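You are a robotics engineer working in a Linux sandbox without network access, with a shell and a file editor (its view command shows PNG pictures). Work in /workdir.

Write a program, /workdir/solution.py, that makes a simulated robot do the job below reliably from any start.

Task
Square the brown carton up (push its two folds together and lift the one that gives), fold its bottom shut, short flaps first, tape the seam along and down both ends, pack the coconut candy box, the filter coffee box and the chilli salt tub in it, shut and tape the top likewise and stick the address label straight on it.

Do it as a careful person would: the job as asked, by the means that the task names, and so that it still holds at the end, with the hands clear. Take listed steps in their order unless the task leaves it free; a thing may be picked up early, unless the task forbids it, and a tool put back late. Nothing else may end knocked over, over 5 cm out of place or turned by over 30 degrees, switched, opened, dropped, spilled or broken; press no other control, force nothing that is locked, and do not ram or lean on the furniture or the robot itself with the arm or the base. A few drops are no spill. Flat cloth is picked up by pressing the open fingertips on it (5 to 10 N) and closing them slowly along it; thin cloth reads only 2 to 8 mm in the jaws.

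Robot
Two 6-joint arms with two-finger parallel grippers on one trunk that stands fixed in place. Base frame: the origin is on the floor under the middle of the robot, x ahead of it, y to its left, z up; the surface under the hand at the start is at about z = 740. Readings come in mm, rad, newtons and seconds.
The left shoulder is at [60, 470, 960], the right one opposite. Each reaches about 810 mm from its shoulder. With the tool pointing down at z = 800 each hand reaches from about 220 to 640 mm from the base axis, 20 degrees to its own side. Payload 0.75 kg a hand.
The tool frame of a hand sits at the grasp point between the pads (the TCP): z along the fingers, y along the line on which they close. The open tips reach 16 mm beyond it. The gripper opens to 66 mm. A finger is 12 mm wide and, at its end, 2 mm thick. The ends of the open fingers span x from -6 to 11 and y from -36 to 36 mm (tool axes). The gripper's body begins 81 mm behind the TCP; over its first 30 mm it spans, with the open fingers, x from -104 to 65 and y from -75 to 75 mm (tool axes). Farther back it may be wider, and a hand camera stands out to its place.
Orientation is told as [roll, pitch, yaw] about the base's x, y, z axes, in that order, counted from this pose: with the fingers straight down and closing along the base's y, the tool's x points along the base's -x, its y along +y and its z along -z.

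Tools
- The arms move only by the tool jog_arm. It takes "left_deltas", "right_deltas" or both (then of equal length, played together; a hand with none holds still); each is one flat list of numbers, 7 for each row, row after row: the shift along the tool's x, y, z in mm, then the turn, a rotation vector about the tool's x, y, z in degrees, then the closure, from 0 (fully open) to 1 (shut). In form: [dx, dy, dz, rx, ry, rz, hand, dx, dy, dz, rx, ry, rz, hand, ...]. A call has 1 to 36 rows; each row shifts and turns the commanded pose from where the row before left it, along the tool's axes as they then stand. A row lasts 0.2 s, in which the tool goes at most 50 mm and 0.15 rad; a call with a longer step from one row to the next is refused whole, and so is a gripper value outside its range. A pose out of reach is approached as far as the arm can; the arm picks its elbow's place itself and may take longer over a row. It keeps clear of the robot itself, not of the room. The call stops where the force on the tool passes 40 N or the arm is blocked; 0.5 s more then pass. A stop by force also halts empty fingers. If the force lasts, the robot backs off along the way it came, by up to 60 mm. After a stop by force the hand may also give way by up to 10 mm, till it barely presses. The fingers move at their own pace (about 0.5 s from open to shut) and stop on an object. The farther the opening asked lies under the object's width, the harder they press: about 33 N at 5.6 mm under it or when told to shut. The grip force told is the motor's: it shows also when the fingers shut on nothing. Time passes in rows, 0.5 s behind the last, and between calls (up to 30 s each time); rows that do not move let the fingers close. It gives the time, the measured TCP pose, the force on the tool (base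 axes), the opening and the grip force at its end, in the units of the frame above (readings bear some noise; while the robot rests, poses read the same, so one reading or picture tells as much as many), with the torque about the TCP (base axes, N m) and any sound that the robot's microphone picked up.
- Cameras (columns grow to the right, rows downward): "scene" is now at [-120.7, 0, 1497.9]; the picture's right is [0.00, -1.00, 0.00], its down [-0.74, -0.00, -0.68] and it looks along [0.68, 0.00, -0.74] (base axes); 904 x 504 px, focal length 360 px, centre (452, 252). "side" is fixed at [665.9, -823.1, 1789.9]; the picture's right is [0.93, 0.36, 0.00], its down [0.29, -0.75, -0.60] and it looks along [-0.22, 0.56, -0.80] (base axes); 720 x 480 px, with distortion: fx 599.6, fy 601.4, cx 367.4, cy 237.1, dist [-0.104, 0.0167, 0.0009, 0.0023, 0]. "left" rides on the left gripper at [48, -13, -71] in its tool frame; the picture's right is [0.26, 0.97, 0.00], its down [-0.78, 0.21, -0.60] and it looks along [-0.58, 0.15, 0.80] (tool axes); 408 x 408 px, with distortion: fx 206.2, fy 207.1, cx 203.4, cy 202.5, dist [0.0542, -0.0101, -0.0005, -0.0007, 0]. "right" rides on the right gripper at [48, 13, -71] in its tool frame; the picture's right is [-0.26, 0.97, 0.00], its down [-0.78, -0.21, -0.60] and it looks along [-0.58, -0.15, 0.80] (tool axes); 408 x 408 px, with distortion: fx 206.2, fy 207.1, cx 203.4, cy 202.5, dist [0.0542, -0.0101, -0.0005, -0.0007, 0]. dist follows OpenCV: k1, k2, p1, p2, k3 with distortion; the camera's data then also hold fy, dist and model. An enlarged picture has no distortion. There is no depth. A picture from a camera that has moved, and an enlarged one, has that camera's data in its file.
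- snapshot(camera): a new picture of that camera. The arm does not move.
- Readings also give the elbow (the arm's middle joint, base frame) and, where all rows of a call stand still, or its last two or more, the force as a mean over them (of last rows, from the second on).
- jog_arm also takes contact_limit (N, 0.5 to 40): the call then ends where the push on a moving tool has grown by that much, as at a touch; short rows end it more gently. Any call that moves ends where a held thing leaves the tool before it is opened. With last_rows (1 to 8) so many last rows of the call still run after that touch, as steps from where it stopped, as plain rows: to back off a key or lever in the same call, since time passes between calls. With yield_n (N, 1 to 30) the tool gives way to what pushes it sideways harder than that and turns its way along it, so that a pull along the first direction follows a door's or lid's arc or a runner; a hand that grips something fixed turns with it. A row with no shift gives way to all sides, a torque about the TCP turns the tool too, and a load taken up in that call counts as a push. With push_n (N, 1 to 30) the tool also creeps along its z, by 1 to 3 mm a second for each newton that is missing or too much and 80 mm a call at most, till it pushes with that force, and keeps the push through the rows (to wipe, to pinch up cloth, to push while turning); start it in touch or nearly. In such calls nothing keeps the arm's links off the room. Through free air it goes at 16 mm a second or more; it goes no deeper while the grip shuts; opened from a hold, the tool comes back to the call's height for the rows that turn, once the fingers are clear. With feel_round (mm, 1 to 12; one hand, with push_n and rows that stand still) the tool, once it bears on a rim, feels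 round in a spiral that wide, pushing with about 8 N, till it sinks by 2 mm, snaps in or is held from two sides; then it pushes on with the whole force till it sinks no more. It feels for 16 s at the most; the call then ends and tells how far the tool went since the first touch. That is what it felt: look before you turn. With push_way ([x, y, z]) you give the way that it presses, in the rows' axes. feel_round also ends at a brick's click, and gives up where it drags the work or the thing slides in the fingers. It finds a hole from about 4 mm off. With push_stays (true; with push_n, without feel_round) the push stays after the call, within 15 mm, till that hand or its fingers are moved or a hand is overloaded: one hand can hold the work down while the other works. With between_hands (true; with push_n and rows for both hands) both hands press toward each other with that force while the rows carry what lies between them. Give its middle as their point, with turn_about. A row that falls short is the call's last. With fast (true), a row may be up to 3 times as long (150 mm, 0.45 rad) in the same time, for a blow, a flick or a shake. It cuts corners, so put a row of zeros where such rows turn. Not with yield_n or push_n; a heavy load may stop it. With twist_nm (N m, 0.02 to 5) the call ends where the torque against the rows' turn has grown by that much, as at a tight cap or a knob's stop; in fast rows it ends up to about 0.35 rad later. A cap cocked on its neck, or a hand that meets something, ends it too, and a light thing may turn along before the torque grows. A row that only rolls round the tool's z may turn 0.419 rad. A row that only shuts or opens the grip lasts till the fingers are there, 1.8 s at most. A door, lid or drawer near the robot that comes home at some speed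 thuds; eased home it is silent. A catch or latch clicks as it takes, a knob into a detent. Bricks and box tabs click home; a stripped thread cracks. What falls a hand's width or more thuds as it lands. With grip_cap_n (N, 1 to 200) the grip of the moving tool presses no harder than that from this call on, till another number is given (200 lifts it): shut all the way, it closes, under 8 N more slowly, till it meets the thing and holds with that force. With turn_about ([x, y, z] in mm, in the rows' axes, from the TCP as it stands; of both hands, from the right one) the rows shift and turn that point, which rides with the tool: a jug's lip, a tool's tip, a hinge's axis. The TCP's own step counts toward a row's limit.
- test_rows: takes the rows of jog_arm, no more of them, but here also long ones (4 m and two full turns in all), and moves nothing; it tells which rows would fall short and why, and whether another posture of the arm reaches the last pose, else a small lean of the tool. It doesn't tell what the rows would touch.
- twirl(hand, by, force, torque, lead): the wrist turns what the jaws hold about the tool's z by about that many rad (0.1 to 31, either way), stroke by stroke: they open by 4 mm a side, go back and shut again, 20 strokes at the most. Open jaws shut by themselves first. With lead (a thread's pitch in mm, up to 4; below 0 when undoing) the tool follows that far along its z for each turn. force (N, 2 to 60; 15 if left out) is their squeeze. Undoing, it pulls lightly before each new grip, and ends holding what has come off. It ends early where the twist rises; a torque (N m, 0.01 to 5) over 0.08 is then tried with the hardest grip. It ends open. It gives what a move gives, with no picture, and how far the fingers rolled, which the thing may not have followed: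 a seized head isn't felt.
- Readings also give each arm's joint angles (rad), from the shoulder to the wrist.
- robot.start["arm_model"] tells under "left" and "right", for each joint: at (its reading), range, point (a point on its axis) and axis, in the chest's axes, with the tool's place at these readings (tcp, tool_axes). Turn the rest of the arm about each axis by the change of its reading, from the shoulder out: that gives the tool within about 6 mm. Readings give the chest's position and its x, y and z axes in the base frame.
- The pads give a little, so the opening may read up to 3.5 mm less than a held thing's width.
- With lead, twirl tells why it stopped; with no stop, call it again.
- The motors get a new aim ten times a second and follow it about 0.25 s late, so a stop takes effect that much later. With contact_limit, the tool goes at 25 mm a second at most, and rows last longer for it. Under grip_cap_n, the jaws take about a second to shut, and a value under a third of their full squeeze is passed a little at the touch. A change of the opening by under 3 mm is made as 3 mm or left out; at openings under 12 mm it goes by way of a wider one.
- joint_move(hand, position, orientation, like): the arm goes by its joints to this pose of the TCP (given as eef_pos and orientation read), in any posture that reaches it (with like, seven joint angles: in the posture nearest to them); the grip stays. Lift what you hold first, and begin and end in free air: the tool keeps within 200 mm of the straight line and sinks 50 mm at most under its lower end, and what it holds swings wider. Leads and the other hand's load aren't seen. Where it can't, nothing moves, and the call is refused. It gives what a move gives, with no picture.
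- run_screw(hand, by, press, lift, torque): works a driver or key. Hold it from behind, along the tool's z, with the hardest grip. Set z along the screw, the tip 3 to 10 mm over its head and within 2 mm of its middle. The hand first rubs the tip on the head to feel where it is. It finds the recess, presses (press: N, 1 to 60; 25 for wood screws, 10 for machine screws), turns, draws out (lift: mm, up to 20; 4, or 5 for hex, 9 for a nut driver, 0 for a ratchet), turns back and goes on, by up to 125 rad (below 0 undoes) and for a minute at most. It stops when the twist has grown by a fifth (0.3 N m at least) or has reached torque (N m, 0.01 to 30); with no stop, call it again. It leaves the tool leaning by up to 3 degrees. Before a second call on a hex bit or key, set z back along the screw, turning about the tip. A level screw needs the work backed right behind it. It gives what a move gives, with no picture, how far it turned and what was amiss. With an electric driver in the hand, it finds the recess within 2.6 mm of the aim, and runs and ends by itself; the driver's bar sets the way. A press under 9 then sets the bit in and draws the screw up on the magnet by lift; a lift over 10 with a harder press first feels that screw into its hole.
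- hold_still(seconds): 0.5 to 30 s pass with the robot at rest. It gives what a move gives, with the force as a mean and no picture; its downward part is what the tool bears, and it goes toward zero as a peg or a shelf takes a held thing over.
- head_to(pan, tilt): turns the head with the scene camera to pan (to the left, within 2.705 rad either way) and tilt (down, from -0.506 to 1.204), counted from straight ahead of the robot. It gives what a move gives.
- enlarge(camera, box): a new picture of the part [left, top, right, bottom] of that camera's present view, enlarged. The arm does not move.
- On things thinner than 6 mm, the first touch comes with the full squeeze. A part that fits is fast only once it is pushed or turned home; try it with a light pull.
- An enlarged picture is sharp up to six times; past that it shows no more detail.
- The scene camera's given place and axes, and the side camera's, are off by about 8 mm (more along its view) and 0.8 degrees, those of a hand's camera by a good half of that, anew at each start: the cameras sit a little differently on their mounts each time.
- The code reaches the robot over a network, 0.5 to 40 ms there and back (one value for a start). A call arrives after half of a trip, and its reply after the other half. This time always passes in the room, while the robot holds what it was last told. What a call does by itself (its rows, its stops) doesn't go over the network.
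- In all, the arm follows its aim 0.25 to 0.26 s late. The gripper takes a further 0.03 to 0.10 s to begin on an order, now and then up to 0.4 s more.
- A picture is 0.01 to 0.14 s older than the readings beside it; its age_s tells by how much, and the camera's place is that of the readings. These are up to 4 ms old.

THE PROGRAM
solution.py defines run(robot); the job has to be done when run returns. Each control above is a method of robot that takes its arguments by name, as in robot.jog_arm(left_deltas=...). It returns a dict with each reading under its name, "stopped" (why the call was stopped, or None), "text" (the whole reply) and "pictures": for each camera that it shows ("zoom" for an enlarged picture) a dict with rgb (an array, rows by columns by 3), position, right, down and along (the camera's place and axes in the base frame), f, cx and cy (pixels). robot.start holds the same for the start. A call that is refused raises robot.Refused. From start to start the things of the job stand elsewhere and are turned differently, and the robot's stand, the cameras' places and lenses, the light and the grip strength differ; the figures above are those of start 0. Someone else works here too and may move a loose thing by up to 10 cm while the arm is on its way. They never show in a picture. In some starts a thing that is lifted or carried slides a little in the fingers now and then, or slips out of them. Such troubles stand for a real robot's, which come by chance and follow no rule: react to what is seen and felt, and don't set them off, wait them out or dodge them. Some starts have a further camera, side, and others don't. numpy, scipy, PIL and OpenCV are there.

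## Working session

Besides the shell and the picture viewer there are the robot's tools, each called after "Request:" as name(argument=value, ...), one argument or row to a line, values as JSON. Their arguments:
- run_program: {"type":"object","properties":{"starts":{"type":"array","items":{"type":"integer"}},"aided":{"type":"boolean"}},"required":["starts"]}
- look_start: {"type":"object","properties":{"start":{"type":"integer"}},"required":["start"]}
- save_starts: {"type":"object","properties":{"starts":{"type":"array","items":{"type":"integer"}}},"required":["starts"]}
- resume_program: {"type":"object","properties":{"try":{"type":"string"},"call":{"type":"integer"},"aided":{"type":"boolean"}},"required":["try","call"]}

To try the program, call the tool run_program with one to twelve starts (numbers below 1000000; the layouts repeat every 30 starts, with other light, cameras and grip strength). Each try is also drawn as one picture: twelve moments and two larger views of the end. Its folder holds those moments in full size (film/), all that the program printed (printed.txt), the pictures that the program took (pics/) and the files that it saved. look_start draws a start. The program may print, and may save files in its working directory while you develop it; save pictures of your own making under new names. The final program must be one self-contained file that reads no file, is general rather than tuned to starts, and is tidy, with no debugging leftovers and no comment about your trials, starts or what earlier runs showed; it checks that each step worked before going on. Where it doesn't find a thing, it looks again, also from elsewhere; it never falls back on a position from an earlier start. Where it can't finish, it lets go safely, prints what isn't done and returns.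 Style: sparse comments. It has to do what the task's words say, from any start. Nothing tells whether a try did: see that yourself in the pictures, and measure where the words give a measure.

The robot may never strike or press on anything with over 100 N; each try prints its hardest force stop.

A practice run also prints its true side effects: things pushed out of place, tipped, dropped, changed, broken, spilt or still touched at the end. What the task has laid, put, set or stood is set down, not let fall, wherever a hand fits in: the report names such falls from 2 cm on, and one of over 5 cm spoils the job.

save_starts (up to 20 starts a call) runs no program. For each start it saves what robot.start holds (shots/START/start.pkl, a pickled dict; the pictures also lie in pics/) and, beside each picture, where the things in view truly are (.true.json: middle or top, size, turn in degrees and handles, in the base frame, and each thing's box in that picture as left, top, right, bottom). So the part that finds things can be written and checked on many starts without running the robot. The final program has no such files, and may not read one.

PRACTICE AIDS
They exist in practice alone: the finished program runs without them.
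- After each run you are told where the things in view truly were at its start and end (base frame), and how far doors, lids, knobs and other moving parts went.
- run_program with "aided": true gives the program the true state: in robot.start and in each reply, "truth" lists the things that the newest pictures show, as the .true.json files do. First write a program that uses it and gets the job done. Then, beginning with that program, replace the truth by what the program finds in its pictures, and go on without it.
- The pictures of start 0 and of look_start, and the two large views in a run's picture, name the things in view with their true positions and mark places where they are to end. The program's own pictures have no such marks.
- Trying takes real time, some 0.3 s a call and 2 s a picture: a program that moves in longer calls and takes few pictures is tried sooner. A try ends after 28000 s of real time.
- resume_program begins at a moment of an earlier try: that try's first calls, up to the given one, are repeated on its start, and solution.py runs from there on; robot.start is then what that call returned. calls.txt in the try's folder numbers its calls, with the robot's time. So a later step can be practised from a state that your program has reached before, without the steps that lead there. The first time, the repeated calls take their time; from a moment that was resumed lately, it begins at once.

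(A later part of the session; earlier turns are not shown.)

```bash
cd /workdir; cat src/f_close.py src/g_tape.py
```

```text
# ---------------------------------------------------------------- folding the flaps

LID = LONG_HINGE + BOARD


def on_flap(box, out, angle, radius, aside=ZERO):
    """A point on the outside of the upper flap whose wall faces `out`."""
    hinge = out * vec(HALF_WIDTH, HALF_LENGTH, 0) + Z * (LONG_HINGE if out[0] else SHORT_HINGE)
    return box.at(*hinge + (Z * cos(angle) - out * sin(angle)) * radius + (out * cos(angle) + Z * sin(angle)) * BOARD + aside)


def fold_short_flaps(job):
    rig, box = job.rig, job.box

    def pair(angle, radius, force=0):
        dip = 20 + max(0, angle - 20) / 4
        return tuple(Way(on_flap(box, Y * s, angle, radius), box.R @ aimed(-90 * s, dip), 60,
                         box.R @ vec(0, s * cos(angle), sin(angle)) * -force) for s in (1, -1))

    fold = [pair(0, 62), pair(20, 62, 3), pair(40, 62, 3), pair(60, 50, 3), pair(80, 50, 3), pair(100, 50, 3)]
    rig.enter([pair(-45, 95), pair(-15, 65)] + fold)
    unmoved(job, STRAIGHT)
    rig.both(pair(-15, 65))
    rig.both(*fold, step=12)
    rig.wait(3)
    print('shorts', lags(job), truth_box(job))  # DEV
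    short = max(arm.now.P[2] - arm.goal.P[2] for arm in rig.arms)
    rig.both(pair(70, 50), pair(30, 62), pair(-20, 80), step=20)
    if short > 12:
        raise Failed('the short flaps did not go down')


def crease(job):
    """Pinch the right short flap against its wall, so that it stays level by itself."""
    right, box = job.right, job.box

    def way(lean, depth, inside, gap=OPEN):
        return Way(box.at(0, inside - HALF_LENGTH - 1, SHORT_HINGE - depth), box.R @ frame(vec(0, sin(lean), -cos(lean)), -X), gap)

    down = [way(5, -95, 25), way(5, -45, 25), way(5, 0, 22), way(15, 20, 20), way(20, 32, 16, 60)]
    right.enter(down)
    right.go(*down[1:], step=14)
    right.go(way(20, 32, 12, 40), way(20, 32, 12, 18), hold=3)
    job.rig.wait(5)
    print('crease', lags(job), truth_box(job))  # DEV
    pinched = right.gap
    right.go(way(20, 32, 16), hold=2)
    right.go(*down[-2::-1], step=20)
    if pinched > 28:
        raise Failed('the short flap did not crease')


def holding_flaps(box, height=0):
    return Way(box.at(0, 78, LID + height), box.R @ aimed(-90, 30), OPEN)


def fold_long_flaps(job):
    """The left hand, astride the near flap, keeps the left short flap level until the far flap lies on it."""
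    rig, left, right, box = job.rig, job.left, job.right, job.box

    def astride(y, z, gap=56):
        return Way(box.at(-68, y, SHORT_HINGE + z), box.R @ aimed(-90, 25), gap)

    def far(angle, radius, force=0):
        return Way(on_flap(box, X, angle, radius, Y * 40), box.R @ aimed(120, 50), 0,
                   box.R @ vec(cos(angle), 0, sin(angle)) * -force)

    def near(angle, radius, force=0):
        return Way(on_flap(box, -X, angle, radius, Y * 78 + X * OPEN / 2), box.R @ aimed(-90, 30), OPEN,
                   box.R @ vec(-cos(angle), 0, sin(angle)) * -force)

    fold = [(0, 66, 0), (15, 66, 5), (40, 62, 5), (65, 54, 5), (90, 47, 8)]
    right.enter([far(-20, 130), far(-20, 72)] + [far(*f) for f in fold])
    pin = astride(76, 0, 40)
    left.go(astride(150, 70), astride(80, 62))
    left.go(astride(76, 0), pin, pin.pushing(-Z * 12), step=12, hold=1)
    print('pin', lags(job), truth_box(job))  # DEV
    right.go(far(-20, 72))
    rig.both(*[(pin.pushing(box.R @ X * force * cos(angle) - Z * 12), far(angle, radius, force))
               for angle, radius, force in fold], step=12, hold=1)
    print('far', lags(job), truth_box(job))  # DEV
    if right.now.P[2] - right.goal.P[2] > 12:
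        right.go(far(40, 66), far(-5, 75), far(-20, 130), step=15)
        left.go(pin, astride(76, 30, 44), astride(78, 66, 44), astride(150, 70), step=15)
        raise Failed('the far long flap did not go down')
    left.go(pin, astride(76, 30, 44), astride(78, 66, 44), step=15)
    job.folded = True
    rig.both(*[(near(angle, radius, force), far(*fold[-1]).pushing(box.R @ X * -force * cos(angle) - Z * 10))
               for angle, radius, force in fold], step=12, hold=1)
    print('near', lags(job), truth_box(job))  # DEV
    left.go(holding_flaps(box).pushing(-Z * 14))
    right.go(far(*fold[-1][:2]), far(60, 70), far(60, 70).moved(vec(0, -140, 50)))
    print('held', lags(job), truth_box(job))  # DEV


def hold_flaps(job):
    """Press both long flaps down from above, unless the left hand is on them already."""
    left = job.left
    if left.parked:
        box = see_box(job, (70, 90, 70, 90))
        left.enter([holding_flaps(box, 100).moved(Y * 100), holding_flaps(box, 80), holding_flaps(box)])
        left.go(holding_flaps(box, 70))
        left.go(holding_flaps(box), holding_flaps(box).pushing(-Z * 14), step=10, hold=1)
    if left.now.P[2] - left.goal.P[2] > 10:
        raise Failed('the long flaps do not lie flat')


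def shut(job):
    if not job.folded:
        see_box(job, STRAIGHT)
        fold_short_flaps(job)
        see_box(job, (0, 55, 0, 55))
        crease(job)
        see_box(job, (0, 55, 0, 90))
        fold_long_flaps(job)
    hold_flaps(job)


# ---------------------------------------------------------------- the tape gun

IN_LINE = frame(-X, Z)


def gun_in_hand(tilt, slip, across):
    """The gun's pose in the tool's axes."""
    R = Rx(1) @ Ry(tilt) @ IN_LINE
    return Pose(vec(across, 0, 6) + R @ (X * slip - GRIP), R)


def find_held_gun(sight, hand):
    def placed(*parts):
        return lambda *x: [hand.place(gun_in_hand(*x).place(points)) for points in parts]

    layer = placed(GUN_HANDLE, GUN_ROLL), ['warm'], ['table', 'white']
    x, quality = sight.fit([layer], [(tilt, 0, -4) for tilt in range(-45, 31, 15)], (4, 6, 3), doubt=vec(90, 20, 4))
    print('held gun', x.round(1), round(quality, 2), gun_in_hand(*x).at(*ROLLER).round(1), end=' ')  # DEV
    if quality < .85 or sight.share(placed(GUN_ROLL)(*x), 'amber', 'orange') < .15:
        raise Failed('the tape gun is not seen in the hand')
    return x


def see_held_gun(job):
    """Look at the hanging gun edge-on, and make its roller the working point."""
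    rig, right = job.rig, job.right
    right.work_with(ZERO)
    hand = Pose(*right.now[:2])
    x = find_held_gun(rig.look(hand.at(0, 0, 100), 320), hand)
    job.gun = gun_in_hand(*x)
    right.load = job.gun.at(30, 0, 0), Z * 4.5
    print(gun_rel(job))  # DEV
    return x[0]


def showing_gun(job, lean=0):
    P = vec(job.work[0], -490, TABLE + 290)
    return Way(P, Rz(heading(P - job.rig.wide.origin) + 90) @ Ry(-lean) @ DOWN, 0)


def take_gun(job):
    """Lift the gun by its handle; its weight swings it down until it hangs in line with the fingers."""
    rig, right = job.rig, job.right
    gun = search(rig, find_gun, job.gun_home.P)
    right.work_with(ZERO)

    def way(shift, lean=15, gap=58):
        return Way(gun.at(*GRIP + shift), gun.R @ Ry(-lean) @ DOWN, gap)

    def lift():
        return [way(vec(10, 0, 80), 15, 0), way(vec(0, 0, 160), 8, 0), way(vec(-20, 0, 250), 0, 0), showing_gun(job)]

    right.enter([way(Z * 110), way(ZERO)] + lift())
    gun = search(rig, find_gun, gun.P)
    if job.gun_left and norm(gun.P - job.gun_left.P) > 15:
        job.gun_home = gun
    job.gun_left = gun
    right.go(way(Z * 110), way(Z * 40))
    right.go(way(ZERO), step=15)
    right.grip(0, grip_cap_n=200)
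    if not 15 < right.gap < 28:
        right.grip(58)
        raise Failed('the handle of the tape gun is not in the fingers')
    job.gun, job.gun_left = gun_in_hand(0, 0, -4), None
    right.load = Z * 60, Z * 3.5
    right.go(*lift(), step=20)
    lean = -see_held_gun(job) + 17
    for _ in range(3):
        right.go(showing_gun(job, lean), turn=.08, hold=2)
        right.go(showing_gun(job, 10), turn=.08, hold=1)
        if see_held_gun(job) > 9:
            break
        lean += 10
    right.work_with(job.gun.at(*ROLLER))


def put_gun_back(job):
    """Stand the gun on its nose and let it down about that."""
    right, home = job.right, job.gun_home
    tilt = heading(job.gun.R[::-2, 0])
    right.work_with(ZERO)

    def way(pitch, lean, up=0):
        P = home.at(141, -17, -29) + home.R @ Ry(pitch) @ vec(-235, 0, 29)
        return Way(P + Z * up, home.R @ Ry(-lean) @ DOWN, 0)

    right.go(way(70, tilt + 20, 70), way(70, tilt + 20, 20), turn=.1)
    right.load = Z * 60, Z * 3
    right.go(way(68, tilt + 20), way(50, 28), way(30, 20), way(15, 15), way(0, 15, -1), step=14)
    right.load = ZERO, ZERO
    print('laid', lags(job), truth_gun(job).P)  # DEV
    right.grip(50)
    job.gun = None
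    right.shift(Z * 130, step=25)
    right.work_with(TIP)
    gun = search(job.rig, find_gun, home.P)
    print('back', gun.P - home.P, gun.yaw - home.yaw)  # DEV
    if norm(gun.P - home.P) > 35 or abs(wrap(gun.yaw - home.yaw)) > 20:
        raise Failed('the tape gun is not back in its place')
    job.gun_left = gun


# ---------------------------------------------------------------- taping

END = HALF_LENGTH + BOARD
ON_TOP, ON_END, DOWN_END = LID + 12.5, END + 12.5, LID - 66


def rolling(job, y, z, slant, force=ZERO):
    """The roller at that place over the seam, with the gun slanting to the right."""
    box = job.box
    return Way(box.at(0, y, z), box.R @ Rx(slant) @ DOWN @ IN_LINE @ job.gun.R.T, 0, box.R @ force)


def bare_spots(sight, box, spots):
    """Those of the spots (y, z) on the seam's line that look no different from the card beside them."""
    def tint(y, z, xs):
        return sight.tint(box.place(cuboid(xs, (y,), (z,))))

    print([round(norm(tint(*spot, range(-9, 10, 2)) - tint(*spot, [*range(-62, -40, 2), *range(42, 64, 2)])), 2) for spot in spots])  # DEV
    return [spot for spot in spots
            if norm(tint(*spot, range(-9, 10, 2)) - tint(*spot, [*range(-62, -40, 2), *range(42, 64, 2)])) < .12]


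def seam_is_bare(job):
    return len(bare_spots(job.rig.look(job.box.at(0, 0, LID), 260), job.box, [(y, LID) for y in range(-45, 20, 10)])) > 3


def tack(job):
    """A first piece of tape keeps the long flaps down."""
    right, down = job.right, -Z * 14
    right.go(rolling(job, -240, ON_TOP + 10, 30), rolling(job, -130, ON_TOP + 40, 40), rolling(job, 20, ON_TOP + 22, 40), turn=.1)
    right.go(rolling(job, 20, ON_TOP, 40), rolling(job, 20, ON_TOP, 40, down), rolling(job, -50, ON_TOP, 40, down), step=10)
    right.go(rolling(job, -50, ON_TOP + 20, 40), rolling(job, -220, ON_TOP + 50, 40))
    if seam_is_bare(job):
        raise Failed('the tape has not taken')


def holding_aside(box, height=0):
    return Way(box.at(-54, 30, LID + height), box.R @ aimed(-42, 35), 0)


def run_tape(job, press):
    """Up the left end, along the seam and down the right end, where the blade cuts."""
    rig, left, right, box = job.rig, job.left, job.right, job.box
    hold, down = holding_aside(box).pushing(-Z * 20), -Z * (press + 4)
    over = [holding_flaps(box, 30), Way(box.at(-40, 60, LID + 25), box.R @ aimed(-66, 44), 0), holding_aside(box, 25)]
    left.go(holding_flaps(box, 10), *over)
    left.go(holding_aside(box), hold, step=10)
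    right.go(*[rolling(job, *s) for s in ((-110, ON_TOP + 45, 38), (ON_END + 22, ON_TOP + 25, 25), (ON_END + 18, LID - 20, 12),
                                          (ON_END + 12, DOWN_END, 3))], turn=.1)
    path = [rolling(job, *s) for s in (
        (ON_END, DOWN_END, 3), (ON_END, DOWN_END, 3, -Y * press), (ON_END, LID + 4, 8, -Y * press), (ON_END + 5, LID + 8, 12),
        (ON_END, ON_TOP + 12, 20), (END - 6, ON_TOP + 10, 25), (END - 6, ON_TOP, 25, down), (-END - 6, ON_TOP, 30, down),
        (-ON_END - 8, ON_TOP, 32, down / 2), (-ON_END - 18, ON_TOP - 4, 45), (-ON_END - 12, LID - 12, 64), (-ON_END, LID - 12, 64),
        (-ON_END, LID - 12, 64, Y * press), (-ON_END, LID + 1, 64, Y * press), (-ON_END, DOWN_END, 64, Y * press),
        (-ON_END, DOWN_END, 42, Y * 5), (-ON_END - 10, DOWN_END, 42))]
    rig.both(*[(hold.pushing(hold.F - way.F * vec(.7, .7, 0)), way) for way in path], step=10, turn=.08)
    right.go(rolling(job, -ON_END - 120, DOWN_END + 30, 30))
    print(roller(job))  # DEV
    left.go(*over[::-1], holding_flaps(box, 20).moved(Y * 130))


def check_tape(job):
    rig, box = job.rig, job.box
    views = at_ends(Pose(box.at(0, 0, LID + 10), box.R), END + 80, 32, 0, OPEN)
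    job.right.enter([views[1]])
    rig.both(views)
    box = see_box(job, SHUT)
    bare = bare_spots(rig.look(box.at(0, 0, LID), 260), box, [(y, LID) for y in range(-104, 105, 13)])
    for arm in rig.arms:
        bare += bare_spots(arm.look(), box, [(END * arm.outward[1], LID - depth) for depth in (12, 23, 34, 45)])
    return bare


def tape(job):
    hold_flaps(job)
    take_gun(job)
    if seam_is_bare(job):
        tack(job)
    run_tape(job, min(12 + 3 * job.tries, 18))
    put_gun_back(job)
    if check_tape(job):
        raise Failed('the tape does not cover the seam and both ends')


def turn_over(job):
    """Squeeze the end walls at the carton's balance and roll it upright."""
    rig, start = job.rig, see_box(job, SHUT)
    end = vec(*job.work[:2], UPRIGHT)
    first, high, last = INVERTED - 10, INVERTED + 45, UPRIGHT + 10

    def held(u, z, reach=112, dip=0):
        P = start.P + (end - start.P) * u
        return at_ends(Pose(vec(*P[:2], z), Rz(start.yaw * (1 - u))), reach, 14 * u - 7 + dip, 180 - 180 * u)

    carry = [held(0, first + 30)] + [held(u, high) for u in np.linspace(0, 1, 13)[1:-1]] + [held(1, INVERTED)]
    away = held(1, last + 70, 190, 20)
    rig.enter([held(0, high, 190, -10), held(0, first, 140)] + carry + [held(1, last, dip=6), away])
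    unmoved(job, SHUT)
    rig.both(held(0, first + 10, 150), held(0, first, 130))
    rig.both(held(0, first), squeezing(held(0, first), 16), step=10, hold=1)
    print('squeeze', lags(job), truth_box(job))  # DEV
    rig.both(*[squeezing(pair, 16) for pair in carry], step=20, turn=.1)
    print('rolled', lags(job), truth_box(job))  # DEV
    rig.both(squeezing(held(1, last + 12), 16), squeezing(held(1, last - 4, dip=6), 16), step=12, hold=1)
    print('down', lags(job), truth_box(job))  # DEV
    rig.both(held(1, last - 2, dip=6), held(1, last + 2, 125, 6), step=8)
    rig.both(away)
    job.box, job.folded = Pose(end, np.eye(3)), False
    see_box(job, STRAIGHT)
```

```bash
cd /workdir; cat src/h_pack.py src/i_label.py
```

```text
# ---------------------------------------------------------------- packing

HAND_POINTS = np.vstack([
    cuboid((0, 6), (-35, 35), (16,)), cuboid((-4, 9), (-40, 40), (6,)), cuboid((-8, 12), (-45, 45), (-4,)),
    cuboid((-17, 20), (-55, 0, 55), (-27,)), cuboid((-27, 27), (-59, 0, 59), (-50,)),
    cuboid((-37, 20), range(-75, 76, 30), (-75, -97)), cuboid((-100, -70), (-22, 22), (-94,)),
    cuboid((-113, 60), (-22, 22), (-117,)), cuboid((60,), (0,), (-75,)), cuboid((-35, 35), (-35, 35), (-140, -200))])
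BITE, PACKING_DIP, FLOOR = 16, 65, -SHORT_HINGE

# The right end stays empty, for the short flap there is bent far in.
Slot = namedtuple('Slot', 'x y azimuth roll offset')
SLOTS = {CANDY.name: Slot(27, 48, 0, 14, 14), TUB.name: Slot(-49, -10, 180, 0, 0), COFFEE.name: Slot(32, -10, 0, 0, 0)}


def obstacles(job, but):
    """Blocks (pose, half sizes) to keep clear of: the other goods, the carton, the label and its feeder."""
    blocks = [(pose, vec(*good[2:5]) / 2) for good, pose in job.goods.items() if good != but]
    return blocks + [(job.box, vec(88, 118, 135)), (job.label, vec(58, 39, 4)),
                     (Pose(job.label.at(26, 0, -35), job.label.R), vec(61, 62, 38))]


def clearance(points, blocks):
    beyond = [np.abs((points - pose.P) @ pose.R) - half for pose, half in blocks]
    return min((np.linalg.norm(np.maximum(d, 0), axis=1) + np.minimum(d.max(1), 0)).min() for d in beyond)


def hand_points(way):
    return Pose(way.P - way.R @ TIP, way.R).place(HAND_POINTS)


def footprint(good, pose):
    return pose.place(cuboid(np.linspace(-.5, .5, 7) * good.length, np.linspace(-.5, .5, 3) * good.width, (0,)))


class Grasp(namedtuple('Grasp', 'good turn dip offset')):
    """How the fingers take a good across its width."""

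    def on(self, pose, up=0, gap=OPEN):
        P = pose.at(*Rz(self.turn) @ vec(self.offset, 0, self.good.height / 2 - BITE))
        return Way(P + Z * up, pose.R @ aimed(self.turn, self.dip), gap)


def grasps(job, good, pose, dips, offset=0):
    """The grasps that have room, the roomiest first."""
    options = [Grasp(good, turn, dip, offset) for dip in dips for turn in range(0, 360, 30 if good.axis == 'z' else 180)]
    rooms = {g: min(clearance(hand_points(g.on(pose, up)), obstacles(job, good)) for up in (0, 30, 60)) for g in options}
    return sorted((g for g in options if rooms[g] > 1), key=lambda g: -min(rooms[g], 8))


def into_carton(job, grasp, pose):
    box, (x, y, azimuth, roll, _) = job.box, SLOTS[grasp.good.name]
    R = box.R @ Rx(roll) @ aimed(azimuth, PACKING_DIP)
    low = FLOOR + grasp.good.height - BITE + 2 + roll / 3
    stops = (x / 2, y / 3, 185), (x * .7, y / 2, 100), (x * .9, y / 2, 30), (x, y, low + 20), (x, y, low)
    lifted = grasp.on(pose, 90, 0)
    beside = box.at(10, 205, 185) if pose.P[1] > box.P[1] + 205 else vec(*pose.P[:2], box.P[2] + 185)
    return [lifted, Way(beside, lifted.towards(Way(ZERO, R), 2)[0].R, 0)] + [Way(box.at(*stop), R, 0) for stop in stops]


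def packing_grasp(job, good, pose):
    for grasp in grasps(job, good, pose, (PACKING_DIP,), SLOTS[good.name].offset):
        if job.right.best_posture([grasp.on(pose, 90), grasp.on(pose)] + into_carton(job, grasp, pose))[0] > .08:
            return grasp


def handover(job, good):
    """A grasp for the left hand and a free place where the right hand can take the good."""
    pose, blocks = job.goods[good], obstacles(job, good)
    options = [g for g in grasps(job, good, pose, (85, 70, 55, 45))
               if job.left.best_posture([g.on(pose, 90), g.on(pose)])[0] > .08]
    places = [(x, y, yaw) for x in range(300, 521, 25) for y in range(-20, 171, 25) for yaw in (0, 30, 60) if x > job.edge + 65]
    for x, y, yaw in sorted(places, key=lambda p: math.hypot(p[0] - job.work[0], p[1] - 50) + abs(p[2] - 30)):
        there = Pose(vec(x, y, pose.P[2]), Rz(yaw))
        if not options or clearance(footprint(good, there), blocks) < 22 or not packing_grasp(job, good, there):
            continue
        for grasp in options:
            for turn in (0, -60) if good.axis == 'z' else (0, 180):
                place = Pose(there.P, there.R @ Rz(turn - grasp.turn))
                ways = [grasp.on(pose, 90), grasp.on(pose), grasp.on(pose, 90), grasp.on(place, 90), grasp.on(place)]
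                if clearance(hand_points(ways[-1]), blocks) > 5 and job.left.best_posture(ways)[0] > .08:
                    return grasp, place


def pick(job, arm, grasp, onward):
    """Take the good, if a last look from close by still finds it in its place."""
    good, pose = grasp.good, job.goods[grasp.good]
    arm.enter([grasp.on(pose, 90), grasp.on(pose)] + onward)
    arm.go(grasp.on(pose, 42), step=20)
    seen, quality = fit_good(arm.look(), good, [(*pose.P[:2], pose.yaw)], TABLE, ['table'])
    print('close', arm.side, good.colour, grasp[1:], (seen.P - pose.P).round(1)[:2], round(wrap(seen.yaw - pose.yaw), 1), round(quality, 2), truth_good(job, good, pose))  # DEV
    if quality < .7 or norm(seen.P - pose.P) > 16 or abs(wrap(seen.yaw - pose.yaw)) > 12:
        raise Failed(f'the {good.name} has been moved')
    arm.go(grasp.on(pose, 26), grasp.on(pose, 8), step=8)
    if arm.now.P[2] - arm.goal.P[2] < 5:
        arm.go(grasp.on(pose), step=8)
        arm.grip(0, grip_cap_n=10)
    print('gripped', lags(job), truth_good(job, good, pose))  # DEV
    if abs(arm.gap - good.width + 1.5) > 4:
        arm.grip(OPEN)
        raise Failed(f'the {good.name} is not in the fingers')


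def carry(job, arm, good, ways):
    """Carry the good along the waypoints and let go of it at the last."""
    arm.load = TIP, Z * 1.2
    try:
        arm.go(*ways[:-2], step=22)
        arm.go(*ways[-2:], step=12)
    finally:
        print('carried', lags(job), truth_good(job, good, job.box), truth_box(job)[:45])  # DEV
        arm.load = ZERO, ZERO
        arm.grip(min(OPEN, good.width + 12))


def drag(job, good):
    """Slide a good that is hemmed in to where it has more room, under the fingertips."""
    left, pose, blocks = job.left, job.goods[good], obstacles(job, good)

    def worth(shift):
        rooms = [clearance(footprint(good, pose) + shift * u, blocks) for u in (.25, .5, .75, 1)]
        end = pose.P + shift
        free = min(rooms) > 0 and end[0] > job.edge + 65
        return free, min(rooms[-1], 70) - norm(end[:2] - (job.work[0], 170)) / 5

    shift = max((Rz(a) @ X * length for a in range(0, 360, 20) for length in (45, 90)), key=worth)
    top = Way(pose.at(0, 0, good.height / 2), aimed(heading(pose.P - SHOULDER['left']), 62), 16)
    path = [top.moved(Z * 15), top.pushing(-Z * 5), top.moved(shift).pushing(unit(shift) * 2 - Z * 5), top.moved(shift + Z * 20)]
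    left.enter([top.moved(Z * 90)] + path)
    left.go(*path, step=10)


def look_inside(job):
    """Which goods lie in the carton, and where, as the right hand's camera sees it from above."""
    right, box = job.right, job.box
    view = Way(box.at(0, -55, 160), box.R @ frame(vec(0, sin(-25), -cos(25)), Y), OPEN)
    if right.parked or right.room(right.plan, [view]) < .05:
        right.enter([view.moved(Z * 30), view])
    right.go(view)
    sight = right.look()
    Image.fromarray(sight.rgb).save(f'in{job.rig.n}.png')  # DEV
    inside = sight.draw([box.place(cuboid((-80, 80), (-110, 110), (FLOOR, LID)))]) > 0
    job.packed = {}
    for good in GOODS:
        for _, outline in sight.blobs(sight.colour(good.colour) & inside, box.P[2] + FLOOR + good.height, 700)[:1]:
            job.packed[good.name] = (outline - box.P) @ box.R
            print('inside', good.colour, job.packed[good.name].min(0)[:2].round(), job.packed[good.name].max(0)[:2].round(), truth_good(job, good, box))  # DEV


def pack_next(job):
    """Pack the first good that can be got at, or bring it nearer to that."""
    left, right = job.left, job.right
    for good, pose in job.goods.items():
        if grasp := packing_grasp(job, good, pose):
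            ways = into_carton(job, grasp, pose)
            pick(job, right, grasp, ways)
            carry(job, right, good, ways)
            right.go(*[way.opened(right.goal.gap) for way in ways[-2:1:-1]], step=20)
            return look_inside(job)
        if plan := handover(job, good):
            grasp, place = plan
            ways = [grasp.on(pose, 90, 0), grasp.on(place, 90, 0), grasp.on(place, 15, 0), grasp.on(place, -1, 0)]
            pick(job, left, grasp, ways)
            job.goods[good] = place
            carry(job, left, good, ways)
            return left.shift(Z * 90, step=20)
    drag(job, next(iter(job.goods)))


def pack(job):
    if job.tries:
        see_box(job, STRAIGHT)
        look_inside(job)
    for _ in range(12):
        job.rig.withdraw()
        if len(job.packed) == len(GOODS):
            return
        see_box(job, STRAIGHT)
        see_label(job)
        see_goods(job)
        pack_next(job)
    raise Failed('the goods did not get into the carton')


# ---------------------------------------------------------------- the label

def pinching(label, x, z, dip, gap=0):
    """The fingers above and below the near end of a label at that pose."""
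    return Way(label.at(x, 0, z), label.R @ aimed(0, dip) @ Rz(90), gap)


def label_place(box):
    return Pose(box.at(-39, 0, LID), box.R @ Rz(-90))


def laying(place):
    """The drooping end touches first, and stays where it is while the rest comes down."""
    return [pinching(place, *s) for s in ((-100, 110, 8), (-36, 58, 8), (-36, 32, 8), (-39, 12, 28))]


def take_label(job):
    left, label = job.left, see_label(job)
    path = [pinching(label, *s) for s in ((-95, 90, 30, 26), (-80, -3, 24, 26), (-42, -3, 24, 26), (-45, 35, 24), (-60, 110, 15))]
    left.enter(path + laying(label_place(job.box)))
    left.go(path[1], step=20)
    share = job.rig.look(label.P, 240).share([label.place(LABEL)], 'white')
    print('label share', round(share, 2))  # DEV
    if share < .45:
        raise Failed('the label has been moved')
    left.go(path[2], step=10)
    left.grip(0, grip_cap_n=200)
    print('pinch', lags(job), truth_label(job, label))  # DEV
    left.go(path[3], step=10)
    left.go(path[4], *laying(label_place(job.box))[:2], step=20, hold=3)


def find_held_label(sight, way):
    """The pose that the label in the fingers would have if it lay level."""
    level = Pose(way.P, Rz(heading(way.R[:, 2])))

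    def pose(along, aside, yaw):
        return Pose(level.at(0, aside, 0), level.R @ Rz(yaw)).at(42 + along, 0, 0), level.R @ Rz(yaw)

    def shape(along, aside, yaw, droop):
        P, R = pose(along, aside, yaw)
        start, parts = P - R @ vec(57, 0, -2), []
        for dip in (8, 8 + droop * .7, 8 + droop):
            parts.append(Pose(start, R @ Ry(dip)).place(cuboid((0, 38), (-38, 38), (0,))))
            start = start + R @ Ry(dip) @ X * 38
        return parts

    x, quality = sight.fit([(shape, ['white'], ['card', 'amber', 'table'])], [(0, 0, yaw, 30) for yaw in (-20, 0, 20)], (4, 4, 4, 8))
    print('held label', x.round(1), round(quality, 2))  # DEV
    if quality < .8:
        raise Failed('the label is not seen in the fingers')
    return x


def stick_label(job):
    rig, left, right = job.rig, job.left, job.right
    rig.withdraw()
    box = see_box(job, SHUT)
    take_label(job)
    place = label_place(see_box(job, SHUT))
    along, aside, yaw, _ = find_held_label(rig.look(place.at(0, 0, 40), 220), left.now)
    print(truth_label(job, place))  # DEV
    shot(job, 'b', job.box.at(0, 0, 70), 280, False)  # DEV
    path = laying(place)

    def pressing(x, z=0, force=0, gap=36):
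        return Way(place.at(x, 0, z), place.R @ aimed(180, 65), gap, -Z * force)

    def dab(x):
        right.go(pressing(x, 20), pressing(x), pressing(x, 0, 12), step=12, hold=3)
        print('dab', lags(job), truth_label(job, place))  # DEV
        right.go(pressing(x), pressing(x, 20), step=12)

    right.enter([pressing(110, 90), pressing(38, 25), pressing(-45)])
    left.go(*path[1:], step=8, turn=.06)
    print('laid', lags(job), truth_label(job, place))  # DEV
    left.go(*path[-2:0:-1], step=8, turn=.06); print('relift', lags(job), truth_label(job, place)); left.go(*path[1:], step=8, turn=.06)  # DEV
    dab(38)
    dab(4)
    left.go(path[-1].moved(Z * 3).opened(12), hold=3)
    left.go(pinching(place, -80, 24, 28, 12), pinching(place, -150, 80, 28, 12), step=12)
    dab(-38)
    hold = holding_flaps(box).moved(box.R @ Y * 14)
    left.go(hold.moved(vec(0, 40, 70)), hold.moved(Z * 15), hold, hold.pushing(-Z * 20), step=20)
    for gap in (16, 56):
        right.go(pressing(-48, 15, 0, gap), pressing(-48, 0, 0, gap), pressing(-48, 0, 6, gap), pressing(48, 0, 6, gap),
                 pressing(48, 0, 0, gap), pressing(48, 20, 0, gap), step=12)
        print('wiped', lags(job), truth_label(job, place), truth_box(job)[:34])  # DEV
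    rig.withdraw()
    check_label(job)


def check_label(job):
    place = label_place(see_box(job, SHUT))
    label = search(job.rig, lambda sight: find_label(sight, place.P[2], lambda p: norm(p - place.P[:2]) < 60), place.P)
    print('label at', ((label.P - place.P) @ job.box.R).round(1), round(wrap(label.yaw - place.yaw, 180), 1), truth_label(job, place))  # DEV
    shot(job, 'end', job.box.at(0, 0, 30), 300)  # DEV
    if abs(wrap(label.yaw - place.yaw, 180)) > 8:
        raise Failed('the label is not straight')
```

```bash
cd /workdir; for s in 0 3 17 26; do echo "=== $s"; cat runs/068_start$s/log.txt; ls runs/068_start$s; done
```

```text
=== 0
good green [np.float32(0.95), np.float32(0.7)] good orange [np.float32(0.995), np.float32(0.916)] good red [np.float32(1.002), np.float32(0.877)] errors candy [7.9 -6.2] 0.0 salt [10.5 -6.5] 21.0 coffee [11.9 -7.7] 0.0 tape [-1.2 -7.4] -1.2 label [9.2 -9.1] -1.1 work [365 -235 740]
MARK survey 50 t 53
strip -76.31076959091126 -112.17490102690569 [375 -94.24 740]
flat [386.1 -117.8 32 2 0] | true [382.0, -109.0, 742.0] 33.0 tilt 0 wall 2.0
flat [380.9 -91 0.5 2 0] | true [376.0, -83.0, 742.0] 1.0 tilt 0 wall 2.0
touch left 751.9; touch right 741.0; cal 28 0.68 [0.7 -3.1 1.7] [0.5 0.1 -0.3 -3.6 -3.2 -0.4] [-1.5 -3.3 -8.7] [0.1 0.3 1.9 -3.5 -0.6 -4.3] [0.8 3.5 3.9]
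sweep 0 l [-23 -28 2] F[-3 4 1] w0 r [-2 26 2] F[-4 -2 -2] w0
lying [377.8 -77.3 2 -1.8 -0.2] | true [376.0, -67.0, 742.0] 2.0 tilt 0 wall 2.0
sweep 1 l [-26 -32 4] F[-1 2 0] w0 r [-15 29 3] F[-1 0 4] w0
lying [377.8 -77.8 1.8 -1 -0.6] | true [376.0, -67.0, 742.0] 2.0 tilt 0 wall 2.0
sweep 2 l [-30 -36 5] F[-2 6 0] w0 r [-2 34 5] F[-4 -3 -1] w0
lying [378.3 -77.8 2 0.5 -1.7] | true [376.0, -67.0, 742.0] 2.0 tilt 0 wall 2.0
sweep 3 l [-31 -40 6] F[0 1 0] w0 r [-16 36 4] F[0 1 3] w0
lying [377.8 -77.3 2 -1.8 -0.4] | true [376.0, -67.0, 742.0] 2.0 tilt 0 wall 2.0
sweep 4 l [-33 -43 7] F[-2 2 0] w0 r [-5 39 4] F[-3 -2 -3] w0
lying [377.8 -76.8 2 -1 -0.8] | true [376.0, -67.0, 742.0] 2.0 tilt 0 wall 2.0
sweep 5 l [-37 -47 8] F[1 -2 -2] w0 r [-19 43 5] F[2 1 4] w0
lying [377.3 -76.3 1.5 -1.4 0] | true [376.0, -67.0, 742.0] 2.0 tilt 0 wall 2.0
Trouble squaring the carton up: the folds did not give.
  FAILED call 107 t 121 l [0 0 -2] F[6 -7 -5] w0 r [-2 0 1] F[2 0 -7] w0 | true [378 -146 746] 2.0 tilt 0 wall 2.0 bot [0, 0, 0, 0] top [0, 0, 0, 0] ['crack:954']
lying [378.3 -75.8 1.5 -2 0] | true [376.0, -65.0, 742.0] 2.0 tilt 0 wall 2.0
strip -76.31076959091126 -112.17490102690569 [375 -94.24 740]
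flat [376 -75.5 0.5 2 0] | true [376.0, -65.0, 742.0] 2.0 tilt 0 wall 2.0
flat [373.8 -90.7 1 2 0] | true [375.0, -83.0, 742.0] 2.0 tilt 0 wall 2.0
sweep 0 l [-25 -27 1] F[-2 4 0] w0 r [-2 27 2] F[-4 -2 -1] w0
lying [375.6 -78.2 2.2 -1.8 -0.4] | true [374.0, -68.0, 742.0] 2.0 tilt 0 wall 2.0
sweep 1 l [-26 -30 2] F[-2 4 0] w0 r [-13 29 3] F[2 1 4] w0
lying [375.1 -78.7 2 -2.1 0] | true [374.0, -68.0, 742.0] 2.0 tilt 0 wall 2.0
sweep 2 l [-28 -35 4] F[-1 3 -1] w0 r [-4 33 3] F[-4 -2 -2] w0
lying [375.6 -78.2 2 0.1 -1.3] | true [374.0, -68.0, 742.0] 2.0 tilt 0 wall 2.0
sweep 3 l [-31 -39 6] F[-2 4 0] w0 r [-16 37 4] F[2 1 4] w0
lying [375.6 -79.2 2 0.9 -1.7] | true [374.0, -68.0, 742.0] 2.0 tilt 0 wall 2.0
sweep 4 l [-33 -44 9] F[-3 6 0] w0 r [-6 39 4] F[-3 -1 -4] w0
lying [376.6 -78.7 2 0.5 -1.9] | true [374.0, -68.0, 742.0] 2.0 tilt 0 wall 2.0
sweep 5 l [-35 -47 10] F[0 1 -1] w0 r [-19 42 4] F[3 1 3] w0
lying [375.6 -78.7 3 -2.5 -0.8] | true [374.0, -68.0, 742.0] 2.0 tilt 0 wall 2.0
Trouble squaring the carton up: the folds did not give.
  FAILED call 165 t 187 l [2 0 -1] F[7 -7 -6] w0 r [-3 1 -3] F[2 1 -6] w0 | true [376 -146 746] 2.0 tilt 0 wall 2.0 bot [0, 0, 0, 0] top [0, 0, 0, 0] ['crack:954']
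lying [375.6 -76.2 1.5 -1.8 0] | true [374.0, -66.0, 742.0] 2.0 tilt 0 wall 2.0
strip -76.31076959091126 -112.17490102690569 [375 -94.24 740]
flat [374 -74.3 0.5 2 0] | true [374.0, -66.0, 742.0] 2.0 tilt 0 wall 2.0
flat [374 -93 1 2 0] | true [374.0, -83.0, 742.0] 2.0 tilt 0 wall 2.0
sweep 0 l [-6 -5 -5] F[-7 22 6] w0 r [4 -1 2] F[-4 -18 0] w0
lying [377.5 -94 3.8 9.5 0] | true [377.0, -86.0, 742.0] 4.0 tilt 0 wall 13.7
top l [-6 -6 -5] F[-4 6 4] w0 r [-3 4 1] F[-4 -3 -3] w0 | true [377.0, -90.0, 744.0] 3.0 tilt 1 wall 69.8
lying [378 -95.5 2.8 17 0] | true [377.0, -88.0, 742.0] 3.0 tilt 0 wall 20.9
Trouble squaring the carton up: the carton fell flat again.
  FAILED call 213 t 238 l [-3 -2 -6] F[-1 2 3] w0 r [-1 -1 -2] F[-1 1 -5] w0 | true [380 -162 772] 3.0 tilt 0 wall 20.9 bot [0, 0, 0, 0] top [0, 0, 0, 0] ['crack:960']
lying [379 -97 2.8 16.8 0] | true [377.0, -88.0, 742.0] 3.0 tilt 0 wall 20.9
strip -76.31076959091126 -112.17490102690569 [375 -94.24 740]
flat [385 -101.8 5.2 2 0] | true [377.0, -88.0, 742.0] 3.0 tilt 0 wall 20.9
flat [365.4 -80.8 -3.5 2 0] | true [365.0, -74.0, 742.0] -3.0 tilt 0 wall 2.0
STOP 252 stopped in row 5 (right hand): the force on the tool passed its limit at 42 N (the readings are from after the stop); the commande
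Trouble squaring the carton up: stopped in row 5 (right hand): the force on the tool passed its limit at 42 N (the readings are from after the stop); the commanded pose is now the measured one.
  FAILED call 252 t 278 l [0 0 0] F[1 -3 -1] w0 r [0 0 0] F[1 1 2] w0 | true [361 -157 747] -2.0 tilt 0 wall 2.2 bot [0, 0, 0, 0] top [0, 0, 0, 0] ['crack:946', 'both:369', 'play:366']
lying [365.4 -87 -1.5 -2.5 0] | true [364.0, -77.0, 742.0] -2.0 tilt 0 wall 2.2
strip -76.31076959091126 -112.17490102690569 [375 -94.24 740]
flat [364.2 -84.5 -3 2 0] | true [364.0, -77.0, 742.0] -2.0 tilt 0 wall 2.2
flat [375.3 -93.9 0.5 2 0] | true [376.0, -87.0, 742.0] 1.0 tilt 0 wall 2.0
sweep 0 l [-25 -28 1] F[-2 2 0] w0 r [-1 28 4] F[-5 -3 -2] w0
lying [376.5 -80.6 1.8 -1 0] | true [375.0, -71.0, 742.0] 1.0 tilt 0 wall 2.9
sweep 1 l [-25 -33 4] F[-4 4 2] w0 r [-13 29 2] F[1 1 3] w0
lying [378 -82.1 1.8 0.8 -1.5] | true [375.0, -71.0, 742.0] 1.0 tilt 0 wall 2.9
sweep 2 l [-29 -37 5] F[1 1 0] w0 r [-5 33 3] F[-3 -2 -4] w0
lying [376.5 -80.1 1.8 -1 0] | true [375.0, -71.0, 742.0] 1.0 tilt 0 wall 2.9
sweep 3 l [-31 -40 6] F[0 1 0] w0 r [-18 36 3] F[-2 1 4] w0
lying [377 -81.1 1.8 -0.8 -0.4] | true [375.0, -71.0, 742.0] 1.0 tilt 0 wall 2.9
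sweep 4 l [-34 -43 6] F[-2 2 -2] w0 r [-4 39 4] F[-4 -2 -3] w0
lying [376.5 -80.1 2.2 -1.8 0] | true [375.0, -71.0, 742.0] 1.0 tilt 0 wall 2.9
sweep 5 l [-37 -47 7] F[-2 2 -1] w0 r [-19 42 4] F[2 1 4] w0
lying [377.5 -80.6 1.2 -1 0] | true [375.0, -71.0, 742.0] 1.0 tilt 0 wall 2.9
Trouble squaring the carton up: the folds did not give.
  FAILED call 310 t 344 l [2 1 -2] F[6 -8 -5] w0 r [-6 0 -1] F[-2 1 -6] w0 | true [377 -147 746] 1.0 tilt 0 wall 2.0 bot [0, 0, 0, 0] top [0, 0, 0, 0] ['crack:954']
Not done: squaring the carton up, standing it bottom up, folding the bottom shut, taping the bottom, turning the carton upright, packing the goods, folding the top shut, taping the top, sticking the label on.
calls.txt
fail108c.png
fail108i.png
fail166c.png
fail166i.png
fail214c.png
fail214i.png
fail253c.png
fail253i.png
fail311c.png
fail311i.png
film
film.png
log.txt
pics
printed.txt
solution.py
state2.pkl
=== 3
good green [np.float32(0.95), np.float32(0.764)] Trouble finding the things: the chilli salt tub is not seen.
  FAILED call 57 t 58 l [-2 -1 -9] F[2 0 0] w66 r [-1 0 -9] F[4 0 1] w66 | true [482 -186 746] 27.0 tilt 0 wall 2.0 bot [0, 0, 0, 0] top [0, 0, 0, 0] ['see_goods:852', '<genexpr>:852', 'search:825']
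good green [np.float32(0.953), np.float32(0.767)] Trouble finding the things: the chilli salt tub is not seen.
  FAILED call 115 t 112 l [-2 0 -8] F[3 0 0] w66 r [-2 0 -8] F[3 0 1] w66 | true [482 -186 746] 27.0 tilt 0 wall 2.0 bot [0, 0, 0, 0] top [0, 0, 0, 0] ['see_goods:852', '<genexpr>:852', 'search:825']
Not done: finding the things, squaring the carton up, standing it bottom up, folding the bottom shut, taping the bottom, turning the carton upright, packing the goods, folding the top shut, taping the top, sticking the label on.
calls.txt
fail116c.png
fail116i.png
fail58c.png
fail58i.png
film
film.png
log.txt
pics
printed.txt
solution.py
=== 17
good green [np.float32(0.959), np.float32(0.722)] good orange [np.float32(1.002), np.float32(0.952)] good red [np.float32(0.996), np.float32(0.952)] errors candy [4 1.5] 0.5 salt [4.8 0.9] -10.0 coffee [2.9 0.1] 0.0 tape [3.9 4.7] 0.8 label [4.2 0.4] -0.1 work [365 -235 740]
MARK survey 50 t 54
strip -95.58338151050367 -141.03294640495457 [375 -118.3 740]
flat [411.3 -176.4 12 2 0] | true [408.0, -176.0, 742.0] 12.0 tilt 0 wall 2.0
flat [382.9 -120.6 -1.2 2 0] | true [380.0, -122.0, 742.0] -1.0 tilt 0 wall 2.0
touch left 751.7; touch right 740.5; cal 27 0.8 [-5.7 -0.7 15.2] [-0.7 0.7 0.2 2.9 -0.9 1.9] [-0.3 -7 -5.5] [-0.3 0.4 1.6 -0.6 -1.3 -1.5] [-0.9 4.6 4.4]
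sweep 0 l [-10 -3 -9] F[-8 23 3] w0 r [4 -1 2] F[-1 -17 -3] w0
lying [385.9 -120.8 3.2 13.2 -2.4] | true [386.0, -120.0, 742.0] 2.0 tilt 0 wall 13.6
top l [-10 -2 -10] F[-3 6 3] w0 r [0 3 1] F[0 -3 -3] w0 | true [384.0, -122.0, 744.0] 1.0 tilt 1 wall 68.8
lying [381.9 -118.3 1.8 17 0] | true [383.0, -121.0, 742.0] 1.0 tilt 0 wall 20.6
Trouble squaring the carton up: the carton fell flat again.
  FAILED call 97 t 106 l [-7 0 -10] F[-4 3 4] w0 r [1 0 -1] F[0 1 -5] w0  ['crack:960']
lying [382.4 -120.3 1.8 16.5 0] | true [383.0, -121.0, 742.0] 1.0 tilt 0 wall 20.6
strip -95.58338151050367 -141.03294640495457 [375 -118.3 740]
flat [390.7 -126.3 4 2 0] | true [383.0, -121.0, 742.0] 1.0 tilt 0 wall 20.6
flat [365.5 -108.9 -4 2 0] | true [366.0, -109.0, 742.0] -4.0 tilt 0 wall 2.0
STOP 136 stopped in row 5 (right hand): the force on the tool passed its limit at 41 N (the readings are from after the stop); the commande
Trouble squaring the carton up: stopped in row 5 (right hand): the force on the tool passed its limit at 41 N (the readings are from after the stop); the commanded pose is now the measured one.
  FAILED call 136 t 146 l [0 0 0] F[1 -1 0] w0 r [0 0 0] F[0 0 -2] w0  ['crack:946', 'both:369', 'play:366']
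lying [365.5 -114.4 -2 -2.5 0] | true [365.0, -113.0, 742.0] -3.0 tilt 0 wall 2.4
strip -95.58338151050367 -141.03294640495457 [375 -118.3 740]
flat [363.2 -111.4 -3.2 2 0] | true [365.0, -113.0, 742.0] -3.0 tilt 0 wall 2.4
flat [375.7 -118 0 2 0] | true [378.0, -118.0, 742.0] 0.0 tilt 0 wall 2.0
sweep 0 l [-17 -23 3] F[-1 8 5] w0 r [0 11 0] F[-1 -10 -5] w0
lying [379.8 -103.5 2 10.1 -0.6] | true [381.0, -102.0, 745.0] 0.0 tilt 2 wall 10.9
top l [-11 -14 12] F[-9 13 22] w0 r [20 -40 5] F[2 -28 5] w0 | true [388.0, -86.0, 788.0] 2.0 tilt 25 wall 2.1
lying [384.8 -94.5 0.5 -2.1 0] | true [386.0, -93.0, 742.0] -1.0 tilt 0 wall 2.0
Trouble squaring the carton up: the carton fell flat again.
  FAILED call 184 t 198 l [-10 -9 -4] F[2 -7 5] w0 r [0 0 -2] F[0 1 -5] w0  ['crack:960']
lying [385.8 -254.5 -0.5 183.9 0] | true [386.0, -93.0, 742.0] -1.0 tilt 0 wall 2.0
lying [385.8 -253.5 -0.8 184.2 0] | true [386.0, -93.0, 742.0] -1.0 tilt 0 wall 2.0
Trouble squaring the carton up: joint_move was refused: it found no way there; nothing moved.
  FAILED call 201 t 215 l [1 -1 -2] F[-2 4 2] w0 r [-2 -1 -10] F[-3 -2 0] w0  ['square:999', 'enter:311', 'jump:275']
While letting go: the left arm cannot reach [388 -121 748]
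While letting go: the left arm cannot reach [388 -121 748]
While letting go: the left arm cannot reach [388 -121 748]
lying [385.8 -251 -0.5 183.1 0] | true [386.0, -93.0, 742.0] -1.0 tilt 0 wall 2.0
lying [385.8 -254 -1 184.6 0] | true [386.0, -93.0, 742.0] -1.0 tilt 0 wall 2.0
Trouble squaring the carton up: joint_move was refused: it found no way there; nothing moved.
  FAILED call 212 t 219 l [0 -2 -2] F[-2 3 2] w0 r [-2 0 -7] F[-2 0 2] w0  ['square:999', 'enter:311', 'jump:275']
While letting go: the left arm cannot reach [387 -122 748]
While letting go: the left arm cannot reach [387 -122 748]
While letting go: the left arm cannot reach [387 -122 748]
Not done: squaring the carton up, standing it bottom up, folding the bottom shut, taping the bottom, turning the carton upright, packing the goods, folding the top shut, taping the top, sticking the label on.
calls.txt
fail137c.png
fail137i.png
fail185c.png
fail185i.png
fail202c.png
fail202i.png
fail213c.png
fail213i.png
fail98c.png
fail98i.png
film
film.png
log.txt
pics
printed.txt
solution.py
state2.pkl
=== 26
good green [np.float32(0.899), np.float32(0.737)] good orange [np.float32(0.824), np.float32(0.93)] good red [np.float32(0.982), np.float32(0.914)] errors candy [-0.2 -1.7] 1.0 salt [-8.8 -5.7] -17.0 coffee [-1.6 -2.5] 1.0 tape [3.4 -2.9] 0.0 label [-2.7 -1.6] 0.3 work [365 -235 740]
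MARK survey 50 t 54
strip -121.1258354241395 -177.65611246871802 [375 -149.4 740]
flat [449.1 -122.6 0 2 0] | true [450.0, -120.0, 742.0] 0.0 tilt 0 wall 2.0
flat [376.9 -149.9 -0.2 2 0] | true [379.0, -147.0, 742.0] 0.0 tilt 0 wall 2.0
touch left 758.5; touch right 744.1; cal 28 0.71 [-7.4 3.4 7.2] [1 0.4 -0.2 -1.7 1.1 -4.4] [-0.1 -4.8 -17.6] [-0.7 0.7 2 0.5 -0.3 -2.6] [0.1 2.6 6.7]
Trouble squaring the carton up: the carton is not seen lying on the table.
  FAILED call 94 t 94 l [1 -1 3] F[-3 5 -1] w0 r [-2 -1 -1] F[6 -2 -5] w0 | true [378 -227 746] 0.0 tilt 0 wall 2.0 bot [0, 0, 0, 0] top [0, 0, 0, 0] ['crack:944', 'see_flat:879', 'search:825']
lying [371.4 -153.6 1.5 -4 0] | true [379.0, -147.0, 742.0] 0.0 tilt 0 wall 2.0
strip -121.1258354241395 -177.65611246871802 [375 -149.4 740]
flat [371.2 -156.3 0 2 0] | true [379.0, -147.0, 742.0] 0.0 tilt 0 wall 2.0
Trouble squaring the carton up: the carton is not seen lying on the table.
  FAILED call 134 t 120 l [-3 0 -4] F[0 -1 4] w0 r [-1 0 -1] F[1 0 3] w0 | true [378 -227 746] 0.0 tilt 0 wall 2.0 bot [0, 0, 0, 0] top [0, 0, 0, 0] ['crack:938', 'see_flat:879', 'search:825']
lying [370.1 -152.1 1 -2.5 0] | true [379.0, -147.0, 742.0] 0.0 tilt 0 wall 2.0
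strip -121.1258354241395 -177.65611246871802 [375 -149.4 740]
flat [372 -154.6 0 2 0] | true [379.0, -147.0, 742.0] 0.0 tilt 0 wall 2.0
sweep 0 l [-28 -27 2] F[-4 7 2] w0 r [-7 24 -1] F[-1 -2 -6] w0
lying [370.7 -145.8 1.8 -1 -1.5] | true [378.0, -139.0, 742.0] 0.0 tilt 0 wall 2.0
sweep 1 l [-30 -31 2] F[-3 4 1] w0 r [-10 30 2] F[-7 2 3] w0
lying [370.7 -145.8 1.8 -4 0] | true [378.0, -139.0, 742.0] 0.0 tilt 0 wall 2.0
sweep 2 l [-35 -36 4] F[-4 7 1] w0 r [-10 30 -2] F[-1 0 -5] w0
lying [370.2 -144.8 2 -2.5 -0.8] | true [378.0, -139.0, 742.0] 0.0 tilt 0 wall 2.0
sweep 3 l [-37 -40 7] F[-5 7 2] w0 r [-13 37 3] F[-6 1 3] w0
lying [370.7 -144.8 1.2 -0.6 -1.3] | true [378.0, -139.0, 742.0] 0.0 tilt 0 wall 2.0
sweep 4 l [-41 -44 7] F[-1 4 1] w0 r [-9 34 -1] F[0 -1 -5] w0
lying [370.2 -144.3 1.5 -2.1 -0.4] | true [378.0, -139.0, 742.0] 0.0 tilt 0 wall 2.0
sweep 5 l [-45 -48 8] F[2 -1 -1] w0 r [-15 42 3] F[-6 1 3] w0
lying [369.7 -144.3 1.5 -3 0] | true [378.0, -139.0, 742.0] 0.0 tilt 0 wall 2.0
Trouble squaring the carton up: the folds did not give.
  FAILED call 191 t 176 l [1 0 -1] F[7 -11 -5] w0 r [-2 0 -1] F[-1 1 -6] w0 | true [378 -219 746] 0.0 tilt 0 wall 2.0 bot [0, 0, 0, 0] top [0, 0, 0, 0] ['crack:954']
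lying [371.2 -146.3 1.5 -4 0] | true [378.0, -139.0, 742.0] 0.0 tilt 0 wall 2.0
strip -121.1258354241395 -177.65611246871802 [375 -149.4 740]
flat [371.8 -147.5 0 2 0] | true [378.0, -139.0, 742.0] 0.0 tilt 0 wall 2.0
Trouble squaring the carton up: the carton is not seen lying on the table.
  FAILED call 231 t 202 l [-1 -2 -4] F[0 0 3] w0 r [-2 -1 -2] F[2 0 3] w0 | true [378 -219 746] 0.0 tilt 0 wall 2.0 bot [0, 0, 0, 0] top [0, 0, 0, 0] ['crack:938', 'see_flat:879', 'search:825']
lying [371.2 -146.3 1.5 -4 0] | true [378.0, -139.0, 742.0] 0.0 tilt 0 wall 2.0
strip -121.1258354241395 -177.65611246871802 [375 -149.4 740]
flat [371 -146.1 0 2 0] | true [378.0, -139.0, 742.0] 0.0 tilt 0 wall 2.0
Trouble squaring the carton up: the carton is not seen lying on the table.
  FAILED call 271 t 230 l [-3 0 -2] F[0 -1 2] w0 r [-1 0 0] F[1 0 3] w0 | true [378 -219 746] 0.0 tilt 0 wall 2.0 bot [0, 0, 0, 0] top [0, 0, 0, 0] ['crack:938', 'see_flat:879', 'search:825']
Not done: squaring the carton up, standing it bottom up, folding the bottom shut, taping the bottom, turning the carton upright, packing the goods, folding the top shut, taping the top, sticking the label on.
calls.txt
fail135c.png
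fail135i.png
fail192c.png
fail192i.png
fail232c.png
fail232i.png
fail272c.png
fail272i.png
fail95c.png
fail95i.png
film
film.png
log.txt
pics
printed.txt
solution.py
state2.pkl
```

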